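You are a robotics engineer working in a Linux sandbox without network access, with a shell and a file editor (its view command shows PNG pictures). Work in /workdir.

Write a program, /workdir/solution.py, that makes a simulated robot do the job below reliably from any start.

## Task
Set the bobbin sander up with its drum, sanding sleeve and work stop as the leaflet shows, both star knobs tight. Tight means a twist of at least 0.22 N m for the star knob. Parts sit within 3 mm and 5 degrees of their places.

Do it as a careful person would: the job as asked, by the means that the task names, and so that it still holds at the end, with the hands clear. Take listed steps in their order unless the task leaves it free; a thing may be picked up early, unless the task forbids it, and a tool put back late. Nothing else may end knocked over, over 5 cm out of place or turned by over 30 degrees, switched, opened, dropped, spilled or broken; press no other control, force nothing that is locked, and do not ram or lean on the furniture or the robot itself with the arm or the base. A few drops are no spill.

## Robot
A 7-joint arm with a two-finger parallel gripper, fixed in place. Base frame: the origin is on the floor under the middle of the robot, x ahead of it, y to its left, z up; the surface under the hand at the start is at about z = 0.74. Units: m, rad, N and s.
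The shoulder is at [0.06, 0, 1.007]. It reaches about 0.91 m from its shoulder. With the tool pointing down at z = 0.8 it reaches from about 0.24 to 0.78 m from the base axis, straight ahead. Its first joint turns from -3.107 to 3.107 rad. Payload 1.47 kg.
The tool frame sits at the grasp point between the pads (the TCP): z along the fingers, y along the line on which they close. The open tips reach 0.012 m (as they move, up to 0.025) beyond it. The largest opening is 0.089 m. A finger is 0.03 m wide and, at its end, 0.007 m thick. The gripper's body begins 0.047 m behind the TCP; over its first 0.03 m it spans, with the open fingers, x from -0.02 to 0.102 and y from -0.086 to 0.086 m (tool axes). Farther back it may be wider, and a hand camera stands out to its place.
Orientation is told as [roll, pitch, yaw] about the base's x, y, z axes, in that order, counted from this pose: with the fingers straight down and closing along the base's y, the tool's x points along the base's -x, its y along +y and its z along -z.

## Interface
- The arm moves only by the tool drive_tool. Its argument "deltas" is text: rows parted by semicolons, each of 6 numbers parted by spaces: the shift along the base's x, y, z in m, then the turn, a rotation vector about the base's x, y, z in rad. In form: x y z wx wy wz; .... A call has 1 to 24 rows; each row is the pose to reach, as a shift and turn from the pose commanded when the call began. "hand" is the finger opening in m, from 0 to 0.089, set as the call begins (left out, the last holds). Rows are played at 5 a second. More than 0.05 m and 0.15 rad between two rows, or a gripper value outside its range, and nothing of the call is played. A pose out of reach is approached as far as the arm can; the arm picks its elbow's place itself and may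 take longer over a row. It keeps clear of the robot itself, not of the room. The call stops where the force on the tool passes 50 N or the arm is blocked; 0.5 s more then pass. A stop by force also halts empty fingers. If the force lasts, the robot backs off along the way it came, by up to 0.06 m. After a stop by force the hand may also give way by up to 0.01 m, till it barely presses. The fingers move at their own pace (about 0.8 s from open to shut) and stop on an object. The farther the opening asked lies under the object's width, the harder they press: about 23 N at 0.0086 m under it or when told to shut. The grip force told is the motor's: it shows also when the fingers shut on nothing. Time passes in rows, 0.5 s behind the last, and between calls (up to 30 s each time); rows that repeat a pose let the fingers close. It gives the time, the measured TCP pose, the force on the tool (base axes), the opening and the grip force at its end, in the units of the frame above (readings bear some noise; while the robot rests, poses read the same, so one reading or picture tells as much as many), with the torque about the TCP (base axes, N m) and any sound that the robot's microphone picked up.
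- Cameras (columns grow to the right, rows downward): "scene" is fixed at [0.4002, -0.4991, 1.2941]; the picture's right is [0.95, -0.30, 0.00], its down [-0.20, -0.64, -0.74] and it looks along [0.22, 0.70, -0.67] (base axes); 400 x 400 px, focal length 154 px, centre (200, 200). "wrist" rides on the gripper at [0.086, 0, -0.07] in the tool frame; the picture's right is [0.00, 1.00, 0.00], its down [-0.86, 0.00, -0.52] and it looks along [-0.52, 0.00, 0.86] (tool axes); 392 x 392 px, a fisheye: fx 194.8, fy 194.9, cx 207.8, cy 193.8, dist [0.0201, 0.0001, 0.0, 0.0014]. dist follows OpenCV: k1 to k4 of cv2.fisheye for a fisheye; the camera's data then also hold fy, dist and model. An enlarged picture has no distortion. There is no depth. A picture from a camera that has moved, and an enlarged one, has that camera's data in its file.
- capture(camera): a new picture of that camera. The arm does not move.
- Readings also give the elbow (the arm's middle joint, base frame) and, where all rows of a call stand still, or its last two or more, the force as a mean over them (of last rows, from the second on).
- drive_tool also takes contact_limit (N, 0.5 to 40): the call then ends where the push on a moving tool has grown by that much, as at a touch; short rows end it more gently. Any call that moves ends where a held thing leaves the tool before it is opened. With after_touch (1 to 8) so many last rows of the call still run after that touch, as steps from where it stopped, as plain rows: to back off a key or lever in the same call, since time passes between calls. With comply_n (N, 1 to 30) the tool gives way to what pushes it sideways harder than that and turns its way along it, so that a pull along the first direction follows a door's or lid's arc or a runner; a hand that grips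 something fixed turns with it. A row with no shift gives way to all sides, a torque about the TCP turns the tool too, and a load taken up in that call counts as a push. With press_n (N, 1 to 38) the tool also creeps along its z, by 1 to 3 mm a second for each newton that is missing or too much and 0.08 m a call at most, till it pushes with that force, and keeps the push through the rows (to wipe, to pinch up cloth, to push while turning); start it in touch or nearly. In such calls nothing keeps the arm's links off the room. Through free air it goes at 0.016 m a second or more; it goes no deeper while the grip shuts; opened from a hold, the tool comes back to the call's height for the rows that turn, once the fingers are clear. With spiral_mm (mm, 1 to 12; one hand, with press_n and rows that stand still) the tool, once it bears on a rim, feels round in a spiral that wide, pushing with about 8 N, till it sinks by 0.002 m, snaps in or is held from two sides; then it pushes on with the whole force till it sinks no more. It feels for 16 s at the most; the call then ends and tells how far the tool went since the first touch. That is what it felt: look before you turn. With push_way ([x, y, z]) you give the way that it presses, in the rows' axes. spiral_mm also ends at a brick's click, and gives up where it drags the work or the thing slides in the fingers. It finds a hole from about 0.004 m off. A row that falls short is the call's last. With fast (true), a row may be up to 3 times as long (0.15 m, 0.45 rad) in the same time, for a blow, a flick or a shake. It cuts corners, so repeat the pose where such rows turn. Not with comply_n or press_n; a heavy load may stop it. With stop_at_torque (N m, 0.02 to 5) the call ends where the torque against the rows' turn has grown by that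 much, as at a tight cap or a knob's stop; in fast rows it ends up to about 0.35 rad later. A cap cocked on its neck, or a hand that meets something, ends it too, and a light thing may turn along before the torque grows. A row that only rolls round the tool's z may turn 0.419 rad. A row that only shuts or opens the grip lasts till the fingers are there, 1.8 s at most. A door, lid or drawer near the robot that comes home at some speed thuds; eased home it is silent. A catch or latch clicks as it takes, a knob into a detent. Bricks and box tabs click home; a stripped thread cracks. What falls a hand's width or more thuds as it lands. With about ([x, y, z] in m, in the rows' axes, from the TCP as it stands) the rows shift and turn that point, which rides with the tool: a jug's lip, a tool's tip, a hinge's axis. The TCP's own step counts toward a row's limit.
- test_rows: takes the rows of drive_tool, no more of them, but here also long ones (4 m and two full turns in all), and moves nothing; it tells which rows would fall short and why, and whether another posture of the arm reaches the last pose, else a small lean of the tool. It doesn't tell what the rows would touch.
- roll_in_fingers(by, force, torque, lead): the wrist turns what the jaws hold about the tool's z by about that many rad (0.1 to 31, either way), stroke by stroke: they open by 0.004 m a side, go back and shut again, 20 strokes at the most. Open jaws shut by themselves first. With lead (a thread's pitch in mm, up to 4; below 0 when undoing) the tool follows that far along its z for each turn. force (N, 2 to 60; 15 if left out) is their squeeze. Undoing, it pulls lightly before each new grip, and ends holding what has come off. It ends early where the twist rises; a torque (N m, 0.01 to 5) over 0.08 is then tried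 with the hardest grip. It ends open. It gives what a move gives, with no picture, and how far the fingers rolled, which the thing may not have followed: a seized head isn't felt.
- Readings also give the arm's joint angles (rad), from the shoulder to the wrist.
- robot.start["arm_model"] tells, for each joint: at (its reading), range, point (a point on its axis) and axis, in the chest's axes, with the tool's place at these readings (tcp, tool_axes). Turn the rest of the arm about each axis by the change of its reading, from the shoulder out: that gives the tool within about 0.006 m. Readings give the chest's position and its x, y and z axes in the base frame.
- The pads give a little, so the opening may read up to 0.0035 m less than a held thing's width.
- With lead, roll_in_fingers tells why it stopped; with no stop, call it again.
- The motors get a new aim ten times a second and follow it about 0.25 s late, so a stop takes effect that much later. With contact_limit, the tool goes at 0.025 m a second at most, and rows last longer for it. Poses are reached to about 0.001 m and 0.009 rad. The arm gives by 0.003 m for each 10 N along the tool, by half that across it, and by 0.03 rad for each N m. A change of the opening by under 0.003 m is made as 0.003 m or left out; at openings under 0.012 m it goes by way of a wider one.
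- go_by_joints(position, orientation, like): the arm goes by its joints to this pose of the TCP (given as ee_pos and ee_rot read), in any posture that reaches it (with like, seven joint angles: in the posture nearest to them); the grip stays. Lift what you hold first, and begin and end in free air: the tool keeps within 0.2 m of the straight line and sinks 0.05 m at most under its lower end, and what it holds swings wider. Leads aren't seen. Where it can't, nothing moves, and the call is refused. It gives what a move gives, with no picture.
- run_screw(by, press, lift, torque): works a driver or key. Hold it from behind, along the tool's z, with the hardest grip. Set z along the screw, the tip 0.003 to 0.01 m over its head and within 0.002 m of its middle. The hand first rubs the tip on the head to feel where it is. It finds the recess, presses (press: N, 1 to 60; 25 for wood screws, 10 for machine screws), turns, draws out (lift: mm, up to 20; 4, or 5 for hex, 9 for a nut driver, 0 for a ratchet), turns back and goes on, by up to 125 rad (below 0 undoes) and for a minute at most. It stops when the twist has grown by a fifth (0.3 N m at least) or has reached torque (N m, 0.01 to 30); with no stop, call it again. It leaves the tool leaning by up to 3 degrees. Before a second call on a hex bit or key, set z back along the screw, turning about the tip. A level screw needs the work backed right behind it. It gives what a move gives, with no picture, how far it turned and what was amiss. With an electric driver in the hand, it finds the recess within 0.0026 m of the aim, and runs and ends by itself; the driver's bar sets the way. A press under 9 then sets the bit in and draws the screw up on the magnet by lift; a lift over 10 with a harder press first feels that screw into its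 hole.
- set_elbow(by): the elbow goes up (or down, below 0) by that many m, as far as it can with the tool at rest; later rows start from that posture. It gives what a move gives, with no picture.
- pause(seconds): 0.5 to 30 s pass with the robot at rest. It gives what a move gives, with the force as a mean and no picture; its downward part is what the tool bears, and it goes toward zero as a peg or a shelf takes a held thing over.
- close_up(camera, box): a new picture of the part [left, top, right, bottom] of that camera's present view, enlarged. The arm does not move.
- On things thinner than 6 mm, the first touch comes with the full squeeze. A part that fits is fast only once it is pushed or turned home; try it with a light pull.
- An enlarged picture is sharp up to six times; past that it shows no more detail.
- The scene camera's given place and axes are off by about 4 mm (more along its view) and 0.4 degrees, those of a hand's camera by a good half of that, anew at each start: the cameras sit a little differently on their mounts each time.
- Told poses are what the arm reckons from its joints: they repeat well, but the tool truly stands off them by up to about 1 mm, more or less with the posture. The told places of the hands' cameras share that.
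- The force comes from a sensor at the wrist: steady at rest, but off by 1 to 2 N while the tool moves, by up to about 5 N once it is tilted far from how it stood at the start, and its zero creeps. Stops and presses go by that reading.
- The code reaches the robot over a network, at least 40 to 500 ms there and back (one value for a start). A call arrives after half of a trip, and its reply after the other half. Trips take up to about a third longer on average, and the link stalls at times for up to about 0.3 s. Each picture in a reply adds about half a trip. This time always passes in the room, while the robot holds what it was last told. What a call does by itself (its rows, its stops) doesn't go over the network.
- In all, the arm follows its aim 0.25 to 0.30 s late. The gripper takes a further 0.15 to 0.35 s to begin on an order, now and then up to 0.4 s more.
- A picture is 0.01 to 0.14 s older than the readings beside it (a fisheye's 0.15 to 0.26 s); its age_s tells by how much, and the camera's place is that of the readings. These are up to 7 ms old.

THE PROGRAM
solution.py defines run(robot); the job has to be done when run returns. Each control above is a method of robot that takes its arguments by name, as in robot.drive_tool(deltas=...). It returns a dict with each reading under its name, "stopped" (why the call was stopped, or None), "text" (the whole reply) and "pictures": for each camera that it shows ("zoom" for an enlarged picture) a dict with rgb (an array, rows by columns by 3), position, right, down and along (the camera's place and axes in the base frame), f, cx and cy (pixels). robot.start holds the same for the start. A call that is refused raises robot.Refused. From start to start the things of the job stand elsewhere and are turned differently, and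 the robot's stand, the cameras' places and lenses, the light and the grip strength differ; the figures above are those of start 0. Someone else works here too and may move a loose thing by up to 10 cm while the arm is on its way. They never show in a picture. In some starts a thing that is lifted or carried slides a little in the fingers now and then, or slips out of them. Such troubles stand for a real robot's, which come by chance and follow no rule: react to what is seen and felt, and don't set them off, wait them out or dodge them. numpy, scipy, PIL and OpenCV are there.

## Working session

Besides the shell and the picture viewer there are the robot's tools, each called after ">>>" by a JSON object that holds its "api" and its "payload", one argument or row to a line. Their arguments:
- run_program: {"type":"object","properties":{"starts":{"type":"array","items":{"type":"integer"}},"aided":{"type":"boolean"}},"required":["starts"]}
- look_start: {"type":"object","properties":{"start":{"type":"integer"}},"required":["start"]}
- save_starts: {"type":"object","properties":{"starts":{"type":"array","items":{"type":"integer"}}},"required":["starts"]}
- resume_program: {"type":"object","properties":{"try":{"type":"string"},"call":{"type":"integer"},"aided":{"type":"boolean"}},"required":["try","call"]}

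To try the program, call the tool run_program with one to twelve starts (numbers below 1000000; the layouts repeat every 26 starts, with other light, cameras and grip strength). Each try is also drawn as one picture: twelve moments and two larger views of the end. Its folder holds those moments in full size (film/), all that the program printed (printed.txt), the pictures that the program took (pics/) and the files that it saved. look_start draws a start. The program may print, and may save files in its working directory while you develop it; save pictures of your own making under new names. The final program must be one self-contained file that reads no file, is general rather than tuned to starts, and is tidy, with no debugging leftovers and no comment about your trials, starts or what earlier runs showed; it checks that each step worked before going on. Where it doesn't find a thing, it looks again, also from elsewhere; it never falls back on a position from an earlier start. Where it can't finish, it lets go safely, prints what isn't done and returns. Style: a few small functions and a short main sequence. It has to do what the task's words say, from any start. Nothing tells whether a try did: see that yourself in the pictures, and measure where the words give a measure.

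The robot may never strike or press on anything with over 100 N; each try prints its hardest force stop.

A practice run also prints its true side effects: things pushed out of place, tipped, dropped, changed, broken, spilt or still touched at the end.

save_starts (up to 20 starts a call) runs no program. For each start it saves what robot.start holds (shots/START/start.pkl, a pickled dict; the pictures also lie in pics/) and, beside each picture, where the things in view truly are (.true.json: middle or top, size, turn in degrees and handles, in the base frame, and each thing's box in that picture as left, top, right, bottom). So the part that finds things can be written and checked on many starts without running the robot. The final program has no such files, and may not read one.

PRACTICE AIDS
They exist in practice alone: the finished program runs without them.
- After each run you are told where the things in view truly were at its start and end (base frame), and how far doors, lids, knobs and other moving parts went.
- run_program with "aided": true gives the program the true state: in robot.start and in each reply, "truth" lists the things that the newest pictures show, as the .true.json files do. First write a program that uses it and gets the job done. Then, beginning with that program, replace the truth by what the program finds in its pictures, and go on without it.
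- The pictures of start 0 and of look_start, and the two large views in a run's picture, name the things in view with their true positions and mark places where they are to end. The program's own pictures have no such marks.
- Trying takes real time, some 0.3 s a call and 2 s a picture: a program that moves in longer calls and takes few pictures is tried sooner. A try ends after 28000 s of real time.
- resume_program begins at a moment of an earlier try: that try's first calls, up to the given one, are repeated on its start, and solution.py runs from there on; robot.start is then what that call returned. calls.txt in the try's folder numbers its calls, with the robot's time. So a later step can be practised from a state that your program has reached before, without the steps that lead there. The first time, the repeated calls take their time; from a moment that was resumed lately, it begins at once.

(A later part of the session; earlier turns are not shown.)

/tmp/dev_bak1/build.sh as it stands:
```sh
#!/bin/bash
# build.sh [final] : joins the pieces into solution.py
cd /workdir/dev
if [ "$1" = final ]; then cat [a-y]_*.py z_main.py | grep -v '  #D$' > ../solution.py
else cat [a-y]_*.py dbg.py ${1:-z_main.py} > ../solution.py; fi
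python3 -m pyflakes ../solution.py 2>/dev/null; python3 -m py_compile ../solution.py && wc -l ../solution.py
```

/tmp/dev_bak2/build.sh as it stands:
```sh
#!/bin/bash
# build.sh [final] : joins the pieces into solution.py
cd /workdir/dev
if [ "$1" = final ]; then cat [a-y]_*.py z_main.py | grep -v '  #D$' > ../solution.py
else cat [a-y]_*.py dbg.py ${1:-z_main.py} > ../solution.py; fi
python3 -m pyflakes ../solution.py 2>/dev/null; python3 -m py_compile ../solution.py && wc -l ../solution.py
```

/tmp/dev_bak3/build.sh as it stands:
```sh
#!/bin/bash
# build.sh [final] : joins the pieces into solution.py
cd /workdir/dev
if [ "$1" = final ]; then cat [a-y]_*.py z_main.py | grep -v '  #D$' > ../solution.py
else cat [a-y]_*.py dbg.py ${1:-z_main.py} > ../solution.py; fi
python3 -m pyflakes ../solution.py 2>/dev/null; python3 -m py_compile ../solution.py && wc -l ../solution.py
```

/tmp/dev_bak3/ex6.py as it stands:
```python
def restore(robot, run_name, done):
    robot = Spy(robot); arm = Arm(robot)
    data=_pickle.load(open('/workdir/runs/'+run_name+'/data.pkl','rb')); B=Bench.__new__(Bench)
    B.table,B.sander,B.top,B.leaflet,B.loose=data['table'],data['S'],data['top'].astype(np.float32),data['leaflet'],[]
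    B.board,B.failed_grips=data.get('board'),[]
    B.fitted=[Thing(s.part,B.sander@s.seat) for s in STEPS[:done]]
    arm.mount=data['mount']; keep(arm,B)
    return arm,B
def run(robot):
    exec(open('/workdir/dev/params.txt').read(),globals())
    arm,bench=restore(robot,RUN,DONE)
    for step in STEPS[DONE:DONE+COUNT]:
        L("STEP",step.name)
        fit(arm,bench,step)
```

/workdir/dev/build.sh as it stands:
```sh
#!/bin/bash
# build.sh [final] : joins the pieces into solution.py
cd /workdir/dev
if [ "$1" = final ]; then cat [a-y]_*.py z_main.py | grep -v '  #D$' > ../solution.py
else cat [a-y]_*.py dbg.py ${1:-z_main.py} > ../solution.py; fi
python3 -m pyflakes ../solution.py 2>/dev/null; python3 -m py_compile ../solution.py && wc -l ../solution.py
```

```bash
cd /workdir && cat dev/f_take.py
```

```text
# ---------------------------------------------------------------- looking round

def lookout(sander, side):
    """A pose from which the camera overlooks the bench to one side of the sander."""
    return arm_pose(0.46, bearing(apply(sander, (0, side, 0))), 1.06, lean=0.45)


def survey(arm):
    """Finds the sander, calibrates the arm and its camera on it, and takes stock of the bench."""
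    for angle in (0.35, 0.9, -0.2, 0.6, 0.1):
        arm.go_home(angle)
        views = [arm.look()]
        table = table_colour(arm.wide)
        sander = spot_sander(arm.wide, table)
        if sander is None:
            continue
        above = sander[:3, 3] + 0.19 * UP
        poses = [hand_pose(above, bearing(above) + facing, lean)
                 for facing, lean in ((0, 0.7), (1, 0), (2, 0), (0, 0), (-2, 0), (-1, 0))]
        for pose in poses + [lookout(sander, side) for side in (-0.3, 0.0, 0.27)]:
            arm.move(within_reach(pose))
            views.append(arm.look())
        fit = calibrate(views, table)
        if fit:
            arm.errors, sander = fit
            bench = Bench(table, sander, views[-3:])
            for index in (-2, -3, -1):
                bench.update(views[index])
            return bench
    raise Trouble("the sander is not seen clearly")


def find(arm, bench, part):
    """The nearest loose part of this kind; if none is known, the arm looks round for one."""
    for side in (-0.3, 0.27, 0.0, -0.55, 0.5, None):
        things = [thing for thing in bench.loose if thing.part is part]
        if things:
            return min(things, key=lambda thing: distance(thing.pose, arm.pose))
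        if side is None:
            raise Trouble(f"no {part.name} is seen")
        travel(arm, bench, lookout(bench.sander, side))
        bench.update(arm.look())


# ---------------------------------------------------------------- taking a part

# The width between the pads and the opening asked for the grip (the sleeve has to stay round); then, the best first:
# the openings for the approach, the points to grip in the part's frame, how far the pads' lowest corner goes under
# them, and the leans of the hand.
Handling = namedtuple("Handling", "width shut openings points depths leans")
HANDLING = {
    WASHER: Handling(0.054, 0.043, (0.068, 0.061), [(0, 0, 0)], (0.008, 0.002), (0.7, 0.9, 0.35, 0)),
    RING: Handling(0.0175, 0.0065, (0.034, 0.026), [(0, 0.0375, 0), (0, -0.0375, 0)], (0.002,), (0.8, 0.9, 0.35, 0)),
    DRUM: Handling(0.048, 0.039, (0.07, 0.056), [(0, 0, 0.031)], (0.015,), (0, 0.35, 0.7, 0.9, -0.7)),
    SLEEVE: Handling(0.054, 0.05, (0.074, 0.062), [(0, 0, 0.031)], (0.015,), (0, 0.35, 0.7, 0.9, -0.7)),
    KNOB: Handling(0.035, 0.024, (0.056, 0.045), [(0, 0, 0.006)], (0.008,), (0, 0.35, 0.7, 0.9, -0.5)),
    STOP: Handling(0.038, 0.027, (0.058, 0.045), [(0, 0, 0), (-0.025, 0, 0), (-0.055, 0, 0)], (0.007, -0.001),
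                   (0.7, 0.35, 0.9, 0)),
}
Grip = namedtuple("Grip", "hand part opening")


def pad_point(width, lean, depth):
    """The point in tool axes that lies midway across the pads, `depth` above their lowest corner."""
    sine = abs(np.sin(lean))
    run = min(0.016, depth / (2 * sine + 1e-9))
    return np.array([np.sign(lean) * (run - 0.016), 0, tip_reach(width) - (depth - run * sine) / np.cos(lean)])


def holds(part):
    """The ways to hold a part, as (cost, the hand's pose in the part's frame)."""
    way = HANDLING[part]
    for point, depth, lean in product(way.points, way.depths, way.leans):
        hand = hand_pose((0, 0, 0), 0, lean)
        hand[:3, 3] = point - apply(hand, pad_point(way.width, lean, depth))
        yield 0.7 * way.leans.index(lean) + 3 * way.depths.index(depth) + 20 * abs(point[0]), hand


def yaws(period):
    return [frame(turn=yaw * UP) for yaw in np.arange(0, 2 * np.pi - 0.01, period or np.pi / 18)]


def choose_hold(bench, thing, step):
    """The best grip for taking a thing, or None; if possible one in which it can be fitted without a regrip."""
    part, pose = thing
    way = HANDLING[part]
    room = Room(bench.relief(bench.others(thing)), apply(pose, part.points)[:, 2].min())
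    at_sander = step.room(bench, bench.others(thing))
    ends = [pose, pose @ frame(turn=(np.pi, 0, 0))] if part in (DRUM, SLEEVE) else [pose]
    sides = [end @ yaw for end in ends for yaw in yaws(part.period if pose[2, 2] > 0.8 else 0)]
    sides = [side for side in sides if abs(side[2, 1]) < min(abs(other[2, 1]) for other in sides) + 0.12]
    choices = []
    for cost, hold in holds(part):
        direct = step.release(bench, at_sander, hold) is not None
        for side, opening in product(sides, way.openings):
            grip = Grip(side @ hold, side, opening)
            tried = sum(np.abs(grip.hand - hand).max() < 0.25 and distance(grip.hand, hand) < 0.01
                        for hand in bench.failed_grips)
            total = cost + 6 * (not direct) + 1.5 * way.openings.index(opening) + 3 * tried
            choices.append((total, grip.hand, hand_points(way.width, opening), grip))
    best = room.best(choices)
    L("    hold", part.name, *([round(best[0], 2), arm_terms(best[1]), best[3][2:], round(reach_margin(best[1]), 3)] if best else ["NONE"]))  #D
    return best and best[3]


def close_look(arm, bench, part, pose):
    """A resting part's pose from an enlarged picture, and how well it fits. It lies level on the nearest surface
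    under it, unless the picture clearly shows it to lean."""
    view = arm.zoom(apply(pose, 1.15 * part.points))
    pose = settle(view, part, pose)[0]
    gaps = apply(pose, part.points)[:, 2].min() - heights_at(bench.relief([]), apply(pose, part.bulk))
    height = pose[2, 3] - min(gaps, key=abs)
    level, quality = refine(view, part, along_sight(view, pose, [height])[0], resting_doubt(part, pose, 0.002))
    if quality < (0.45 if part is KNOB else 0.75):
        tilted, better = leaning((arm.wide, view), part, pose)
        if better > max(0.7, quality + 0.15) and apply(tilted, part.points)[:, 2].min() > TABLE_Z - 0.002:
            return tilted, better
    return along_sight(view, level, [height])[0], quality


def over(pose):
    """The pose from which the hand goes down to this one."""
    lowest = apply(pose, hand_points(OPEN / 2))[:, 2].min()
    return within_reach(raised(pose, max(0.04, FREE_HEIGHT + 0.005 - lowest)))


def vantage(bench, thing, step):
    """A pose from which a loose part is seen well; if possible, the one over its grip."""
    grip, spot = choose_hold(bench, thing, step), thing.pose[:3, 3]
    if grip and arm_terms(grip.hand)[4] > -0.3:
        return over(grip.hand)
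    poses = [over(hand_pose(spot, bearing(spot) + facing, 0.5)) for facing in np.linspace(-2.4, 2.4, 9)]
    best = Room(bench.relief(bench.fitted)).best([(0, pose, hand_points(OPEN)) for pose in poses])
    return best[1] if best else raised(poses[4], 0.1)


def approach(arm, bench, step):
    """Brings the open hand over a loose part and measures where the part lies."""
    part = step.part
    for _ in range(6):
        thing = find(arm, bench, part)
        travel(arm, bench, vantage(bench, thing, step))
        seen = [new for new in bench.update(arm.look()) if new.part is part and distance(new.pose, thing.pose) < 0.035]
        if seen:
            pose, quality = close_look(arm, bench, part, seen[0].pose)
            D("close", part, pose, quality)  #D
            if quality > 0.45:
                return Thing(part, pose)
        bench.forget(thing)
    raise Trouble(f"the {part.name} is not seen clearly")


def drag_clear(arm, bench, thing):
    """Presses the shut fingers on a part that is hemmed in, and draws it a little way onto free table."""
    points, clearance = apply(thing.pose, thing.part.bulk), bench.clearance(bench.others(thing))
    way = max(circle(0.03, count=24), key=lambda way: sum(
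        np.minimum(lookup(clearance, cells(points + share * way)), 0.03).mean() for share in (0.5, 1)))
    top = np.r_[apply(thing.pose, HANDLING[thing.part].points[0])[:2], points[:, 2].max()]
    hands = [hand_pose((0, 0, 0), facing, lean) for facing in np.arange(12) * np.pi / 6 for lean in (0, 0.7)]
    hands = [shifted(hand, top - apply(hand, pad_point(0, arm_terms(hand)[4], 0))) for hand in hands]
    room = Room(bench.relief(bench.others(thing)))
    best = room.best([(arm_terms(hand)[4] + room.strain(shifted(hand, way + 0.003 * UP), hand_points(0)),
                       raised(hand, 0.003), hand_points(0)) for hand in hands])
    if best is None:
        raise Trouble(f"the hand cannot get at the {thing.part.name}")
    travel(arm, bench, over(best[1]))
    arm.set_fingers(0)
    arm.follow([raised(best[1], 0.01), raised(best[1], -0.008)], step=0.01, contact_limit=4)
    arm.move(shifted(arm.pose, way), step=0.003, press_n=6, push_way=[0, 0, -1])
    arm.move(raised(arm.pose, 0.02))


def take(arm, bench, step):
    """Grips and lifts a loose part."""
    part, way = step.part, HANDLING[step.part]
    thing = approach(arm, bench, step)
    choice = choose_hold(bench, thing, step)
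    if choice is None or len(bench.failed_grips) > 2:
        bench.failed_grips.clear()
        drag_clear(arm, bench, thing)
        raise Trouble(f"the {part.name} had to be drawn clear")
    grip, pose, opening = choice
    if distance(arm.pose, over(grip)) > 0.01 or np.linalg.norm(turn_between(arm.pose, grip)) > 0.1:
        travel(arm, bench, over(grip))
    bench.failed_grips.append(grip)
    arm.set_fingers(opening)
    arm.follow([within_reach(raised(grip, 0.04)), grip], contact_limit=4)
    if distance(arm.pose, grip) > 0.003:
        raise Trouble(f"the fingers touched something beside the {part.name}")
    arm.look()
    found, quality = close_look(arm, bench, part, pose)
    D("between", part, found, quality)  #D
    if quality < 0.45 or distance(found, pose) > 0.005 or found[:3, 2] @ pose[:3, 2] < np.cos(0.15):
        raise Trouble(f"the {part.name} does not lie between the fingers as expected")
    arm.move(shifted(grip, (found[:3, 3] - pose[:3, 3]) * (1, 1, 0)), contact_limit=4)
    arm.set_fingers(way.shut)
    if not max(way.shut + 0.0015, way.width - 0.005) < arm.width < way.width + 0.007:
        arm.set_fingers(opening)
        raise Trouble(f"the fingers did not close on the {part.name}")
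    bench.failed_grips.clear()
    bench.forget(Thing(part, pose))
    arm.load, arm.hold = part, inverse(pose) @ grip
    if arm.move(within_reach(raised(arm.pose, 0.014)), step=0.007):
        raise Trouble(f"the {part.name} was not lifted")


def release(arm):
    """Opens the fingers just enough to let go."""
    arm.set_fingers(min(arm.width + 0.009, OPEN))


def set_down(arm, bench):
    """Stands the held part on a free spot where the hand can take it in any way."""
    part, things = arm.load, bench.loose + bench.fitted
    radius = np.hypot(*(SPOTS - SHOULDER)[:, :2].T)
    merit = (np.minimum(lookup(bench.clearance(things), cells(SPOTS)), 0.11)
             - 0.1 * np.linalg.norm(SPOTS - arm.position, axis=1) - np.maximum(np.abs(radius - 0.54) - 0.12, 0))
    spot = frame(SPOTS[merit.argmax()] + part.half[2] * UP)
    best = Room(bench.relief(things)).best([(0, raised(spot @ yaw @ arm.hold, 0.004), hand_points(arm.width), spot @ yaw)
                                            for yaw in yaws(0)])
    if best is None:
        raise Trouble(f"there is no room to set the {part.name} down")
    travel(arm, bench, raised(best[1], 0.012))
    arm.move(raised(best[1], -0.012), step=0.003, contact_limit=2)
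    release(arm)
    bench.loose.append(Thing(part, best[3]))
```

```bash
cd /workdir && cat dev/g_fit.py dev/z_main.py dev/ex6.py dev/dbg.py
```

```text
# ---------------------------------------------------------------- fitting a part

TWIST = 0.4
THREAD_PITCH = 1.25

# The middle of a seat, how far over it the part is seen, and the part's axis.
Sighting = namedtuple("Sighting", "centre height axis")


class Step:
    """A step of the leaflet: a part goes down over the post with this `tip` to its `seat`, both in the sander's
    frame. The fingers let go of it `drop` above the seat."""

    def __init__(self, name, part, seat, tip, drop):
        self.name, self.part, self.seat, self.drop = name, part, frame(seat), drop
        self.entry = tip[2] + part.half[2] - seat[2]

    def room(self, bench, things):
        """The room that these things leave the hand at the seat; it works close to those on the same axis."""
        seat = bench.sander @ self.seat
        return Room(bench.relief([thing for thing in things if np.linalg.norm((thing.pose - seat)[:2, 3]) > 0.05]))

    def release(self, bench, room, hold):
        """The best (cost, hand's pose, part's seat in the sander's frame, drop) for letting go from this hold."""
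        lean = arm_terms(hold)[4]
        if lean < -0.01 or (self.part is KNOB and lean > 0.01):
            return None
        way = HANDLING[self.part]
        seats = [self.seat @ yaw for yaw in yaws(np.pi if self.part is STOP else np.pi / 9)]
        drops = (self.drop, 0.07) if self.part is WASHER else (self.drop,)
        choices = [(100 * drop, raised(bench.sander @ seat @ hold, drop + 0.003), hand_points(way.width + 0.008), seat, drop)
                   for seat in seats for drop in drops
                   if reach_margin(raised(bench.sander @ seat @ hold, self.entry + 0.008)) > 0.004]
        return room.best(choices)


STEPS = (
    Step("lower washer", WASHER, (0, 0, -0.013), SPINDLE_TIP, 0.02),
    Step("throat ring", RING, (0, 0, -0.004), SPINDLE_TIP, 0.008),
    Step("rubber drum", DRUM, (0, 0, 0.035), SPINDLE_TIP, 0.0),
    Step("sanding sleeve", SLEEVE, (0, 0, 0.035), SPINDLE_TIP, 0.0),
    Step("upper washer", WASHER, (0, 0, 0.083), SPINDLE_TIP, 0.006),
    Step("spindle's star knob", KNOB, (0, 0, 0.0995), SPINDLE_TIP, 0.008),
    Step("work stop", STOP, (0, STUD_TIP[1], 0.011), STUD_TIP, 0.0),
    Step("stud's star knob", KNOB, (*STUD_TIP[:2], 0.0355), STUD_TIP, 0.008),
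)


def squeezed(part, width):
    """The look of a part between the pads: the drum and the sleeve give in the grip."""
    if part not in (DRUM, SLEEVE):
        return part
    share = min(1, (width + 0.0003) / (2 * part.half[1]))
    scale = np.array([1 + (1 - share) / 3, share, 1])
    return Part(part.name, part.count, part.colour, [piece * scale for piece in part.pieces],
                [rims * scale for rims in part.bores])


def measure_hold(arm):
    """Brings the hold up to date from the newest look and an enlarged picture; the part may have slid."""
    part = squeezed(arm.load, arm.width)
    expected = arm.pose @ inverse(arm.hold)
    doubt = np.array([0.002, 0.002, 0.002, 0.02, 0.02, 0.03 if arm.load.period else 1e-4])
    pads = arm.pose @ frame((0, 0, tip_reach(arm.width) - 0.01))
    slides = grid(np.linspace(-0.012, 0.012, 13), np.linspace(-0.012, 0.012, 13), np.linspace(-0.3, 0.3, 13))
    slid = best_match(arm.wide, part, np.array([pads @ frame((x, 0, z), (0, turn, 0)) @ inverse(pads) @ expected
                                                for x, z, turn in slides]))
    guesses = [refine(arm.wide, part, guess, doubt)[0] for guess in (expected, slid)]
    view = arm.zoom(np.concatenate([apply(guess, part.points) for guess in guesses]))
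    (pose, quality), other = (refine(view, part, guess, doubt) for guess in guesses)
    if other[1] > quality + 0.05:
        pose, quality = other
    D("held", arm.load, pose, quality, expected)  #D
    if quality < 0.5:
        raise Trouble(f"the {part.name} is not seen in the fingers")
    arm.hold = inverse(pose) @ arm.pose


def line_up(arm, bench, seat, height):
    """Steers the held part to `height` over its seat; gives the hand's pose with the part seated."""
    for _ in range(4):
        sander = sander_in(arm.look(), bench.sander)
        measure_hold(arm)
        seated = sander @ seat @ arm.hold
        miss = np.linalg.norm((arm.pose @ inverse(arm.hold) - sander @ seat)[:2, 3])
        turn = np.linalg.norm(turn_between(arm.pose, seated))
        L("    line_up", round(miss * 1000, 2), round(turn, 3), (sander - bench.sander)[:3, 3] * 1000)  #D
        if miss < 0.0007 and turn < 0.02:
            break
        arm.move(raised(seated, height), contact_limit=4)
    return seated


def lower(arm, goal):
    """Lowers the hand by feel to a pose. Where the part catches on an edge, it tries again a little to each side.
    Tells whether it got down."""
    pattern = np.r_[[(0, 0, 0)], circle(0.001, count=6)[[0, 3, 1, 4, 2, 5]], circle(0.002, count=9)]
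    tries = 0
    while tries < len(pattern):
        aim, before = shifted(goal, pattern[tries]), arm.position[2]
        if tries:
            arm.follow([raised(arm.pose, 0.002), raised(aim, before + 0.002 - aim[2, 3])])
        arm.move(aim, step=0.01, contact_limit=4)
        L("    left", round(1000 * (arm.position[2] - goal[2, 3]), 1), "try", tries, arm.reading["wrist_force"])  #D
        if arm.position[2] < goal[2, 3] + 0.004:
            return True
        goal, tries = (aim, 0) if arm.position[2] < before - 0.004 else (goal, tries + 1)
    return False


def put_on(arm, bench, step):
    """Carries the held part to the sander, lowers it over its post and lets go."""
    room = step.room(bench, bench.loose + bench.fitted)
    choice = step.release(bench, room, arm.hold)
    if choice is None:
        raise Trouble(f"the {step.name} needs another hold")
    seat, drop = choice[3:]
    hover = step.entry + 0.008
    travel(arm, bench, raised(bench.sander @ seat @ arm.hold, hover))
    for _ in range(2):
        seated = line_up(arm, bench, seat, hover)
        if headroom(room.heights, arm_points(raised(seated, drop + 0.006), hand_points(arm.width))) < 0:
            raise Trouble(f"the {step.name} has slid too far in the fingers")
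        if step.part is RING and lower(arm, raised(seated, 0.018)):
            seated = line_up(arm, bench, seat, 0.018)
            seated = shifted(seated, globals().get("ERR", (0, 0, 0)))  #D
        if lower(arm, raised(seated, drop - 0.001)):
            D("lowered", step.part, arm.pose @ inverse(arm.hold), 0, look=arm)  #D
            return release(arm)
        arm.move(raised(seated, hover), step=0.01)
    raise Trouble(f"the {step.name} does not go on")


def seen_at(view, table, step, seat):
    """What an enlarged picture of its seat shows of a step's part; None if it is not there."""
    part = SUNK_RING if step.part is RING else step.part
    doubt = np.array([0.001, 0.001, 0.003, 0.005, 0.005, 0.1 if part.period else 1e-4])
    guesses = [seat] if part is not KNOB else [raised(seat, z) @ frame(turn=yaw * UP)
                                               for z in (0, step.drop) for yaw in (-0.39, -0.13, 0.13, 0.39)]
    pose, quality = max((refine(view, part, guess, doubt) for guess in guesses), key=lambda fit: fit[1])
    points, normals = contour(view, Part(part.name, 1, part.colour, part.pieces, []), pose)
    colour = lookup(colour_map(view, table, part.colour), view.project(apply(pose, points)) - 8 * normals).mean()
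    D("check", step.part, pose, quality, seat); L("    colour", round(colour, 2))  #D
    if min(quality, colour) < 0.3 or quality + colour < 1.05 or np.linalg.norm((pose - seat)[:2, 3]) > 0.005:
        return None
    tilted, better = leaning([view], RING, seat) if step.part is RING else (pose, 0)
    L("    tilted", tilted[:3, 3] - seat[:3, 3], np.degrees(tilted[:2, 2]), better) if better else 0  #D
    askew = better > quality + 0.03 and tilted[2, 2] < np.cos(0.07)
    return Sighting(seat[:3, 3], (tilted if askew else pose)[2, 3] - seat[2, 3], tilted[:3, 2])


def inspect(arm, bench, step):
    """Looks at a step's place from above, and from another side if its part does not show."""
    centre = apply(bench.sander, step.seat[:3, 3])
    for facing in bearing(centre) + np.array([0, 0.6]):
        travel(arm, bench, within_reach(hand_pose((*centre[:2], bench.sander[2, 3] + 0.165), facing)))
        seat = sander_in(arm.look(), bench.sander) @ step.seat
        view = arm.zoom(apply(seat, np.r_[step.part.points, 1.5 * step.part.points]))
        sighting = seen_at(view, bench.table, step, seat)
        if sighting:
            return sighting
    bench.update(arm.wide)


def press_home(arm, bench, step, sighting):
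    """Presses the higher side of the ring down into its recess with the shut fingers."""
    centre = sighting.centre + step.part.half[2] * UP
    side = np.arctan2(-sighting.axis[1], -sighting.axis[0])
    facing = min(side + np.pi / 2, side - np.pi / 2, key=lambda angle: abs(wrap(angle - bearing(centre))))
    hand = hand_pose((0, 0, 0), facing, 0.8)
    hand[:3, 3] = centre - apply(hand, pad_point(0, 0.8, 0))
    outward = np.array([np.cos(side), np.sin(side), 0])
    over_it, on_it, home = (shifted(hand, radius * outward + z * UP)
                            for radius, z in ((0.042, 0.1), (0.042, 0.012), (0.037, -0.003)))
    travel(arm, bench, raised(over_it, 0.03))
    arm.set_fingers(0)
    arm.follow([on_it, home], step=0.01, contact_limit=8)
    arm.follow([on_it, over_it])


def tighten(arm, bench, step, sighting):
    """Screws a knob down in half turns, till the twist has twice risen to TWIST."""
    centre, height, _ = sighting
    angle = bearing(centre)
    first = np.pi / 2
    if step.seat[1, 3]:
        spindle = bench.sander[:2, 3] - centre[:2]
        first = np.clip(wrap(np.arctan2(spindle[1], spindle[0]) - angle) + np.pi + 0.8, first, 2.9)
    travel(arm, bench, hand_pose(centre + 0.07 * UP, angle + first))
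    arm.set_fingers(0.054)
    grip = hand_pose(centre + (height + 0.023) * UP, angle + first)
    arm.move(grip, step=0.01, contact_limit=4)
    if distance(arm.pose, grip) > 0.004:
        raise Trouble(f"the fingers touched something beside the {step.name}")
    for stroke in range(24):
        stops = 0
        while "torque asked" in (arm.call("roll_in_fingers", by=np.pi, torque=TWIST, lead=THREAD_PITCH) or ""):
            stops += 1
            if stops == 2:
                L("    strokes", stroke)  #D
                return
        height = max(0, height - THREAD_PITCH / 2000)
        arm.follow([hand_pose(centre + (height + 0.023) * UP, angle + facing)
                    for facing in np.linspace(arm_terms(arm.pose)[3], first, 4)], hand=0.054)
    raise Trouble(f"the {step.name} does not get tight")


def carry_out(arm, bench, step, afresh):
    """One attempt at a step. After a mishap it first looks whether the part has got onto its post."""
    sighting = None if afresh else inspect(arm, bench, step)
    if not sighting:
        take(arm, bench, step)
        put_on(arm, bench, step)
        sighting = inspect(arm, bench, step)
    if sighting and step.part in (RING, KNOB):
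        (press_home if step.part is RING else tighten)(arm, bench, step, sighting)
        sighting = inspect(arm, bench, step)
    if not sighting or sighting.height > 0.005:
        raise Trouble(f"the {step.name} is not on its seat")


def let_go(arm, bench):
    """Frees the hand after a mishap: a part that it still holds is stood on the table."""
    try:
        if arm.load:
            set_down(arm, bench)
    except Trouble:
        if arm.load:
            arm.load = None
            arm.move(raised(arm.pose, -0.2), step=0.005, contact_limit=3)
            release(arm)


def fit(arm, bench, step):
    """Does a step of the leaflet, with fresh attempts after mishaps."""
    for attempt in range(12):
        try:
            carry_out(arm, bench, step, attempt == 0)
            bench.fitted.append(Thing(step.part, bench.sander @ step.seat))
            return
        except Trouble as trouble:
            print(f"Trying again, as {trouble}.")
            L("TROUBLE", trouble); T(arm)  #D
            let_go(arm, bench)
    raise Trouble(f"the {step.name} could not be fitted")




def run(robot):
    robot = Spy(robot)  #D
    arm, remaining = Arm(robot), list(STEPS)
    try:
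        bench = survey(arm)
        keep(arm, bench)  #D
        while remaining:
            L("STEP", remaining[0].name)  #D
            fit(arm, bench, remaining[0])
            remaining.pop(0)
        print("The sander is set up.")
    except Trouble as trouble:
        print(f"Stopped, as {trouble}. Not done:", ", ".join(step.name for step in remaining))
    with suppress(Trouble):
        arm.move(within_reach(raised(arm.pose, max(0, 1.02 - arm.position[2]))))
def restore(robot, run_name, done):
    data=_pickle.load(open('/workdir/runs/'+run_name+'/data.pkl','rb')); B=Bench.__new__(Bench)
    robot = Spy(robot)
    if 'arm_model' not in robot.start: robot.start=dict(robot.start,arm_model=_pickle.load(open('/workdir/shots/%d/start.pkl'%(int(run_name.split('start')[1])%26),'rb'))['arm_model'])
    arm = Arm(robot)
    B.table,B.sander,B.top,B.leaflet,B.loose=data['table'],data['S'],data['top'].astype(np.float32),data['leaflet'],[]
    B.board,B.failed_grips=data.get('board'),[]
    B.fitted=[Thing(s.part,B.sander@s.seat) for s in STEPS[:done]]
    arm.errors=data['errors'] if 'errors' in data else np.r_[np.zeros(7),data['mount'][:3,3],Rotation.from_matrix(data['mount'][:3,:3]).as_rotvec()]; keep(arm,B)
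    return arm,B
def run(robot):
    exec(open('/workdir/dev/params.txt').read(),globals())
    arm,bench=restore(robot,RUN,DONE)
    for step in STEPS[DONE:DONE+COUNT]:
        L("STEP",step.name)
        fit(arm,bench,step)


import pickle as _pickle
np.set_printoptions(precision=4,suppress=True,linewidth=200)
_log=open('log.txt','w')
def L(*a):
    print(*a,file=_log,flush=True)
_TN={'washer':'drum washer'}
_ST={'truth':[],'n':0}
def D(tag,part,pose,quality,expected=None,look=None):
    if look is not None: look.look()
    ts=[t for t in _ST['truth'] or [] if t['name']==_TN.get(part.name,part.name)]
    t=min(ts,key=lambda t:np.linalg.norm(t['centre']-pose[:3,3])) if ts else None
    s=f"    {tag} {part.name} @{_ST['n']} {pose[:3,3]} q={quality:.2f} tilt={np.round(np.degrees(pose[:2,2]),1)}"
    if expected is not None: s+=f" off={np.round(apply(inverse(expected),pose[:3,3])*1000,1)} rot={np.round(np.degrees(Rotation.from_matrix(expected[:3,:3].T@pose[:3,:3]).as_rotvec()),1)}"
    if t: s+=f" | true {t['centre']} tilt {t['tilt']} yaw {t['yaw']} err={np.round((pose[:3,3]-t['centre'])*1000,1)}"
    L(s)
    _pickle.dump(dict(tag=tag,part=part.name,pose=pose,quality=quality,expected=expected,true=t),open('note%03d_%s.pkl'%(_ST['n'],tag),'wb'))
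def T(arm):
    load,arm.load=arm.load,None
    arm.rest(); r=arm.robot.capture(camera='scene'); arm.look(); arm.load=load
    for t in (r.get('truth') or [])+(_ST['truth'] or []):
        if t['name'] not in('leaflet','parts board') and (t['tilt']>2 or np.linalg.norm(t['centre'][:2]-arm.position[:2])<0.1): L('    NOTE',t['name'],t['centre'],'tilt',t['tilt'])
def keep(arm,bench):
    _pickle.dump(dict(S=bench.sander,errors=arm.errors,model=arm.robot.start['arm_model'],table=bench.table,leaflet=bench.leaflet,top=bench.top.astype(bool),board=bench.board),open('data.pkl','wb'))
    L('S',bench.sander[:3,3],np.degrees(np.arctan2(bench.sander[1,0],bench.sander[0,0])),'errors',np.round(arm.errors*1000,1),'board',None if bench.board is None else bench.board[:2,3])
class Spy:
    def __init__(s,robot): s.r=robot; s.start=robot.start; s.Refused=robot.Refused; s.n=0; s.last=robot.start
    def __getattr__(s,name):
        def f(**k):
            s.n+=1; _ST['n']=s.n
            try: r=getattr(s.r,name)(**k)
            except s.Refused as e:
                L(f"  #{s.n} {name} REFUSED {e}"); raise
            if 'ee_pos' in r:
                s.last=r
                kk={a:(round(b,4) if isinstance(b,float) else b) for a,b in k.items() if a not in('deltas','like','orientation','position')}
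                if 'deltas' in k: kk['n']=k['deltas'].count(';')+1
                extra=[l for l in r['text'].split('\n') if not l.startswith(('t:','ee_','wrist_f','ft_t','grip_','joint','elbow','chest'))]
                extra=' '.join(extra).replace('the force on the tool changed by as much as was asked; the commanded pose now lies on the row\'s line, as far along as the tool got','CONTACT')
                L(f"  #{s.n} {name[:5]} {kk} t={r['t']} p={r['ee_pos']} r={r['ee_rot']} F={r['wrist_force']} T={r['ft_torque']} w={r['grip_width']} g={r['grip_force']} J={np.round(r['joint angles'],1).tolist()}",extra)
            elif r.get('pictures'):
                l=s.last
                if name=='capture': _ST['truth']=r.get('truth')
                p=dict(list(r['pictures'].values())[0]); p['rgb']=cv2.imencode('.png',p['rgb'])[1]
                _pickle.dump(dict(reading={a:b for a,b in l.items() if a!='pictures'},truth=r.get('truth'),pic=p,camera=k['camera']),open('pic%03d.pkl'%s.n,'wb'))
                L(f"  #{s.n} {name}")
            return r
        return f
```

```bash
cd /workdir && echo "RUN='020_start14';DONE=6;COUNT=2" > dev/params.txt && dev/build.sh ex6.py && cat dev/sm dev/lg && grep -n "STEP\|#42[0-9] " runs/020_start14/log.txt | cut -c1-200
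```

```text
1490 ../solution.py
#!/bin/bash
# short summary of a run's log
sed 's/ J=\[[^]]*\]//; s/ mean force: \[[^]]*\]//; s/contact_limit/cl/' runs/$1/log.txt | grep -E "STEP|TROUBLE|colour|held|line_up|left|check|stopped|strokes|lowered|NOTE|sound" | grep -v "roll_.*strokes: [0-9]*$" | sed 's/ F=.* w=/ w=/; s/ | true/ |/' | cut -c1-200
#!/bin/bash
# lg run [from-pattern] [lines]
sed 's/ J=\[[^]]*\]//; s/ T=\[[^]]*\]//; s/ mean force.*\]//; s/contact_limit/cl/' runs/$1/log.txt | grep -v '^  #[0-9]* \(capture\|close_up\)' | grep -m1 -A${3:-30} -- "$2" | cut -c1-230
55:STEP lower washer
300:STEP throat ring
371:STEP rubber drum
427:STEP sanding sleeve
469:STEP upper washer
513:STEP spindle's star knob
597:  #420 drive {'hand': 0.054, 'n': 8} t=826.0 p=[0.6045, 0.0099, 0.8878] r=[0.002, 0.0, -1.546] F=[-0.6, 0.6, 1.3] T=[-0.11, -0.1, 0.01] w=0.0537 g=0.3 J=[-0.2, 0.3, 0.2, 1.9, -0.1, 1.0, -1.5] 
598:  #421 roll_ {'by': 3.1416, 'torque': 0.4, 'lead': 1.25} t=839.2 p=[0.604, 0.01, 0.8872] r=[-0.002, 0.0, -1.899] F=[-0.7, 0.6, 0.7] T=[-0.11, -0.09, 0.01] w=0.0609 g=0.1 J=[-0.1, 0.3, 0.2, 1.9, -0
599:  #422 roll_ {'by': 3.1416, 'torque': 0.4, 'lead': 1.25} t=855.9 p=[0.6035, 0.0097, 0.8881] r=[-0.003, 0.0, -2.559] F=[-0.3, 0.0, 0.3] T=[-0.03, -0.05, 0.01] w=0.0605 g=0.2 J=[-0.1, 0.3, 0.1, 1.9,
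601:  #423 drive {'n': 1} t=856.7 p=[0.603, 0.0097, 0.8947] r=[-0.003, 0.0, -2.559] F=[-0.5, 0.1, 0.3] T=[-0.04, -0.08, 0.01] w=0.0605 g=0.0 J=[-0.1, 0.3, 0.1, 1.8, -0.0, 1.0, -0.5] 
602:  #424 drive {'hand': 0.089, 'n': 8} t=859.3 p=[0.6043, 0.0099, 0.9301] r=[-0.002, 0.003, -3.121] F=[-0.7, 0.2, 0.3] T=[-0.05, -0.1, 0.01] w=0.0884 g=0.0 J=[0.0, 0.3, 0.0, 1.8, -0.0, 1.1, -0.0] 
603:  #425 pause {'seconds': 0.5} t=860.4 p=[0.6043, 0.0099, 0.9299] r=[-0.002, 0.003, -3.121] F=[-0.5, 0.1, 0.4] T=[-0.04, -0.08, 0.01] w=0.0884 g=0.0 J=[0.0, 0.3, 0.0, 1.8, -0.0, 1.1, -0.0] mean for
604:  #426 capture
605:  #427 close_up
608:STEP work stop
610:  #428 drive {'hand': 0.089, 'n': 15} t=865.0 p=[0.6685, -0.1732, 0.8869] r=[-0.445, 0.344, 3.073] F=[-0.1, -0.1, 1.0] T=[-0.08, 0.05, 0.01] w=0.0884 g=0.1 J=[-0.5, 0.5, 0.1, 1.6, 0.6, 0.9, -0.8] 
611:  #429 pause {'seconds': 0.5} t=866.1 p=[0.6684, -0.1731, 0.8871] r=[-0.445, 0.344, 3.073] F=[-0.1, 0.1, 1.0] T=[-0.1, 0.04, 0.0] w=0.0884 g=0.0 J=[-0.5, 0.5, 0.1, 1.6, 0.6, 0.9, -0.8] mean force:
```

>>> {"api": "resume_program", "payload": {
  "try": "020_start14",
  "call": 427,
  "aided": true
}}

```text
start 14: the program ran to its end; ended at 1277 s after 152 calls; force stops 0; side effects: none; picture: runs/022_start14/film.png
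truly, at the start (base frame, m): drum washer middle [0.447, 0.309, 0.765], turned -62.0 degrees; throat ring middle [0.554, 0.315, 0.766], turned -62.0 degrees; rubber drum middle [0.487, -0.21, 0.785], turned 77.0 degrees; sanding sleeve middle [0.765, -0.288, 0.785], turned -62.0 degrees; drum washer middle [0.488, 0.231, 0.765], turned -62.0 degrees; work stop middle [0.648, -0.162, 0.751], turned 86.0 degrees; star knob middle [0.459, -0.055, 0.753], turned -97.0 degrees; star knob middle [0.345, -0.222, 0.753], turned -84.0 degrees
truly, at the end (base frame, m): drum washer middle [0.605, 0.01, 0.849], turned -139.0 degrees; throat ring middle [0.605, 0.01, 0.762], turned -137.0 degrees; sanding sleeve middle [0.605, 0.01, 0.801], turned -42.0 degrees; work stop middle [0.605, 0.111, 0.777], turned 90.0 degrees; star knob middle [0.605, 0.01, 0.865], turned -148.0 degrees; star knob middle [0.567, 0.11, 0.801], turned -45.0 degrees; parts board middle [0.516, 0.295, 0.753], turned -62.0 degrees; leaflet middle [0.866, 0.101, 0.873], turned -98.0 degrees
Trying again, as the work stop had to be drawn clear.
```

```bash
cd /workdir && dev/lg 022_start14 "STEP work" 70
```

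```text
STEP work stop
  #1 drive {'hand': 0.089, 'n': 19} t=865.1 p=[0.4657, -0.2167, 1.0601] r=[0.003, 0.449, 2.655] F=[-0.7, 0.7, 0.6] w=0.0884 g=0.1 
  #2 pause {'seconds': 0.5} t=866.1 p=[0.4659, -0.2166, 1.0601] r=[0.003, 0.447, 2.655] F=[-0.8, 0.4, 0.5] w=0.0884 g=0.0
    spot work stop [ 0.646  -0.1616  0.751 ] 1.0 0.77 0.72 True
    spot star knob [ 0.3395 -0.2208  0.7558] 0.43 0.98 0.96 True
    hold work stop NONE
  #4 drive {'hand': 0.089, 'n': 14} t=871.3 p=[0.646, -0.161, 0.8783] r=[0.004, 0.496, 2.875] F=[-0.3, -0.1, 0.5] w=0.0884 g=0.0 
  #5 pause {'seconds': 0.5} t=872.4 p=[0.6457, -0.1614, 0.8779] r=[0.004, 0.494, 2.873] F=[-0.5, 0.1, 0.3] w=0.0884 g=0.1
  #6 pause {'seconds': 0.5} t=873.4 p=[0.6457, -0.1614, 0.8778] r=[0.004, 0.494, 2.873] F=[-0.6, 0.1, 0.3] w=0.0884 g=0.2
    spot work stop [ 0.6463 -0.1612  0.7508] 1.0 0.84 0.96 True
    close work stop @8 [ 0.6462 -0.1617  0.751 ] q=0.95 tilt=[-0.  0.] | true [0.648, -0.162, 0.751] tilt 0 yaw 86.0 err=[-1.8  0.3  0. ]
    hold work stop NONE
  #9 drive {'hand': 0.089, 'n': 6} t=875.9 p=[0.6432, -0.1596, 0.8785] r=[-0.011, 0.705, 2.613] F=[-1.0, 0.5, 0.7] w=0.0884 g=0.2 
  #10 drive {'hand': 0, 'n': 6} t=878.7 p=[0.6432, -0.16, 0.8786] r=[-0.009, 0.707, 2.613] F=[-1.0, 0.6, 0.6] w=0.0 g=22.7
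  #11 drive {'cl': 4, 'n': 10} t=883.2 p=[0.6435, -0.1603, 0.789] r=[-0.002, 0.698, 2.616] F=[-0.7, 0.4, 1.6] w=0.0 g=22.5 stopped in row 10: CONTACT
  #12 drive {'press_n': 6, 'push_way': [0, 0, -1], 'n': 11} t=886.0 p=[0.6441, -0.1892, 0.7891] r=[0.001, 0.7, 2.619] F=[-2.0, 2.2, 5.6] w=0.0 g=21.7 
  #13 drive {'n': 1} t=887.0 p=[0.6435, -0.1903, 0.8059] r=[0.005, 0.696, 2.622] F=[-0.7, 0.4, 0.5] w=0.0 g=22.2 
TROUBLE the work stop had to be drawn clear
  #14 pause {'seconds': 0.5} t=888.0 p=[0.6434, -0.1903, 0.8054] r=[0.005, 0.696, 2.622] F=[-0.8, 0.5, 0.6] w=0.0 g=23.1
  #15 pause {'seconds': 0.5} t=889.1 p=[0.6435, -0.1903, 0.8055] r=[0.005, 0.696, 2.622] F=[-0.7, 0.6, 0.5] w=0.0 g=22.5
  #17 pause {'seconds': 0.5} t=890.2 p=[0.6435, -0.1903, 0.8055] r=[0.005, 0.696, 2.622] F=[-0.6, 0.5, 0.6] w=0.0 g=22.9
    NOTE work stop [0.649, -0.19, 0.751] tilt 0
    NOTE work stop [0.649, -0.19, 0.751] tilt 0
  #19 drive {'n': 2} t=891.5 p=[0.6432, -0.1905, 0.8738] r=[0.005, 0.696, 2.622] F=[-0.8, 0.6, 0.5] w=0.0 g=22.9 
  #20 drive {'hand': 0.089, 'n': 20} t=897.1 p=[0.6097, 0.0967, 0.9298] r=[0.005, 0.038, -2.983] F=[-0.8, 0.2, 0.5] w=0.0887 g=0.1 
  #21 drive {'hand': 0.089, 'n': 2} t=898.1 p=[0.6041, 0.1104, 0.9302] r=[-0.003, -0.002, -2.941] F=[-0.5, 0.1, 0.2] w=0.0887 g=0.1 
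  #22 pause {'seconds': 0.5} t=899.1 p=[0.6041, 0.1102, 0.9302] r=[-0.003, -0.002, -2.941] F=[-0.6, 0.1, 0.2] w=0.0887 g=0.0
    check work stop @24 [0.6038 0.1096 0.7787] q=0.05 tilt=[-0.  0.] off=[-0.5 -0.2  1.3] rot=[-0.  -0.   0.3] | true [0.649, -0.19, 0.751] tilt 0 yaw 73.0 err=[-45.2 299.6  27.7]
    colour 0.0
  #25 drive {'hand': 0.089, 'n': 8} t=901.5 p=[0.6051, 0.1099, 0.9289] r=[-0.005, -0.002, -2.337] F=[-0.9, -0.1, 0.5] w=0.0887 g=0.0 
  #26 pause {'seconds': 0.5} t=902.6 p=[0.605, 0.1099, 0.9288] r=[-0.005, -0.002, -2.339] F=[-1.0, 0.1, 0.6] w=0.0887 g=0.0
    check work stop @28 [0.604  0.1099 0.7793] q=0.07 tilt=[-0. -0.] off=[-0.4 -0.3  2. ] rot=[ 0.  -0.   0.4] | true [0.649, -0.19, 0.751] tilt 0 yaw 73.0 err=[-45.  299.9  28.3]
    colour 0.0
    spot work stop [0.5552 0.2549 0.751 ] 1.0 0.5 0.65 True
    hold work stop NONE
  #29 drive {'hand': 0.089, 'n': 14} t=906.7 p=[0.5544, 0.2556, 0.8781] r=[0.002, 0.504, -2.669] F=[-0.7, 0.4, 1.0] w=0.0887 g=0.0 
  #30 pause {'seconds': 0.5} t=907.8 p=[0.5546, 0.2554, 0.8785] r=[0.002, 0.504, -2.669] F=[-0.6, 0.4, 0.9] w=0.0887 g=0.0
  #31 pause {'seconds': 0.5} t=908.8 p=[0.5545, 0.2554, 0.8784] r=[0.002, 0.504, -2.669] F=[-0.7, 0.4, 0.8] w=0.0887 g=0.1
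  #33 drive {'hand': 0.089, 'n': 20} t=913.7 p=[0.5543, -0.0581, 0.9951] r=[-0.004, 0.47, 3.026] F=[-0.3, 0.3, 0.8] w=0.0887 g=0.2 
  #34 drive {'hand': 0.089, 'n': 13} t=916.9 p=[0.4656, -0.2162, 1.0605] r=[0.007, 0.449, 2.653] F=[-0.7, 0.5, 0.4] w=0.0887 g=0.1 
  #35 pause {'seconds': 0.5} t=918.0 p=[0.4658, -0.216, 1.0605] r=[0.009, 0.447, 2.653] F=[-0.8, 0.6, 0.3] w=0.0887 g=0.1
  #36 pause {'seconds': 0.5} t=919.0 p=[0.4658, -0.216, 1.0605] r=[0.007, 0.447, 2.653] F=[-0.7, 0.4, 0.3] w=0.0887 g=0.0
    spot work stop [ 0.6475 -0.1895  0.751 ] 1.0 0.75 0.8 True
    spot star knob [ 0.3396 -0.2208  0.7558] 0.43 0.99 0.92 True
    hold work stop 0.0 [ 0.6129 -0.3121  0.7727  0.0091  0.7     0.0001] (0.058,) 0.242
  #38 drive {'hand': 0.089, 'n': 13} t=923.6 p=[0.6433, -0.1888, 0.8779] r=[-0.002, 0.7, 2.838] F=[-0.9, 1.2, 0.9] w=0.0887 g=0.0 
  #39 pause {'seconds': 0.5} t=924.7 p=[0.643, -0.1887, 0.8782] r=[-0.002, 0.702, 2.838] F=[-1.4, 1.1, 0.5] w=0.0887 g=0.1
  #40 pause {'seconds': 0.5} t=925.7 p=[0.643, -0.1887, 0.8781] r=[-0.002, 0.7, 2.838] F=[-1.3, 1.1, 0.6] w=0.0887 g=0.1
    spot work stop [ 0.648  -0.1889  0.7508] 1.0 0.81 0.88 True
    spot star knob [ 0.621  -0.144   0.7558] 0.43 0.55 0.24 False
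    close work stop @42 [ 0.6476 -0.1891  0.751 ] q=0.92 tilt=[ 0. -0.] | true [0.649, -0.19, 0.751] tilt 0 yaw 73.0 err=[-1.4  0.9  0. ]
    hold work stop 0.0 [ 0.6128 -0.3115  0.7727  0.0184  0.6999 -0.    ] (0.058,) 0.242
  #43 drive {'hand': 0.058, 'n': 6} t=928.7 p=[0.643, -0.1887, 0.8781] r=[-0.002, 0.7, 2.838] F=[-1.1, 1.1, 0.6] w=0.0581 g=0.1
  #44 drive {'cl': 4, 'n': 4} t=933.5 p=[0.6434, -0.1871, 0.7731] r=[-0.004, 0.7, 2.847] F=[-0.6, 0.3, 1.1] w=0.0581 g=0.1 
  #45 pause {'seconds': 0.5} t=934.6 p=[0.643, -0.1874, 0.773] r=[-0.002, 0.7, 2.847] F=[-0.7, 0.5, 1.2] w=0.0581 g=0.1
  #46 pause {'seconds': 0.5} t=935.6 p=[0.6431, -0.1874, 0.773] r=[-0.002, 0.7, 2.847] F=[-0.6, 0.5, 1.2] w=0.0581 g=0.0
    between work stop @48 [ 0.6478 -0.1896  0.7511] q=0.85 tilt=[ 0.1 -0. ] | true [0.649, -0.19, 0.751] tilt 0 yaw 73.0 err=[-1.2  0.4  0.1]
  #49 drive {'cl': 4, 'n': 1} t=936.7 p=[0.644, -0.1878, 0.7728] r=[-0.002, 0.7, 2.847] F=[-0.8, 0.6, 1.1] w=0.0581 g=0.0 
  #50 drive {'hand': 0.027, 'n': 6} t=939.1 p=[0.6436, -0.1887, 0.7726] r=[-0.002, 0.7, 2.847] F=[-0.3, 0.4, 0.5] w=0.0381 g=28.0
  #51 drive {'n': 3} t=940.3 p=[0.6433, -0.1888, 0.7863] r=[-0.002, 0.7, 2.847] F=[-0.5, 0.5, -0.1] w=0.0381 g=27.7 
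  #52 drive {'cl': 10, 'n': 20} t=956.5 p=[0.6095, 0.0877, 0.9011] r=[0.003, 0.698, 3.117] F=[-0.4, 0.1, -0.1] w=0.0381 g=28.0 
  #53 drive {'cl': 10, 'n': 3} t=959.9 p=[0.5996, 0.1101, 0.8425] r=[0.0, 0.7, 3.138] F=[-0.3, 0.2, -0.1] w=0.0381 g=28.0 
  #54 pause {'seconds': 0.5} t=960.9 p=[0.5996, 0.1102, 0.8422] r=[0.0, 0.7, 3.137] F=[-0.3, 0.1, -0.1] w=0.0381 g=27.3
  #55 pause {'seconds': 0.5} t=962.0 p=[0.5996, 0.1102, 0.8423] r=[0.0, 0.7, 3.137] F=[-0.4, 0.2, -0.1] w=0.0381 g=27.7
    held work stop @57 [0.6037 0.1096 0.8193] q=0.97 tilt=[ 0.4 -0.1] off=[-0.3 -0.5 -1.2] rot=[ 0.1  0.4 -0. ] | true [0.605, 0.111, 0.82] tilt 0 yaw 90.0 err=[-1.3 -1.4 -0.7]
    line_up 0.52 0.009 [-0.4253 -0.8991  1.644 ]
  #58 drive {'cl': 4, 'n': 5} t=964.8 p=[0.5992, 0.1099, 0.7995] r=[0.005, 0.707, -3.134] F=[-0.8, 0.0, 0.2] w=0.0381 g=27.9 
    left 0.3 try 0 [-0.8, 0.0, 0.2]
  #59 pause {'seconds': 0.5} t=965.8 p=[0.5993, 0.1099, 0.7993] r=[0.005, 0.707, -3.134] F=[-0.6, 0.3, 0.4] w=0.0381 g=28.5
    lowered work stop @60 [0.6035 0.1093 0.7766] q=0.00 tilt=[0.  0.1] | true [0.605, 0.111, 0.777] tilt 0 yaw 90.0 err=[-1.5 -1.7 -0.4]
  #61 drive {'hand': 0.0471, 'n': 6} t=967.9 p=[0.5993, 0.1099, 0.7992] r=[0.005, 0.707, -3.134] F=[-0.8, 0.6, 1.0] w=0.0473 g=0.0
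```

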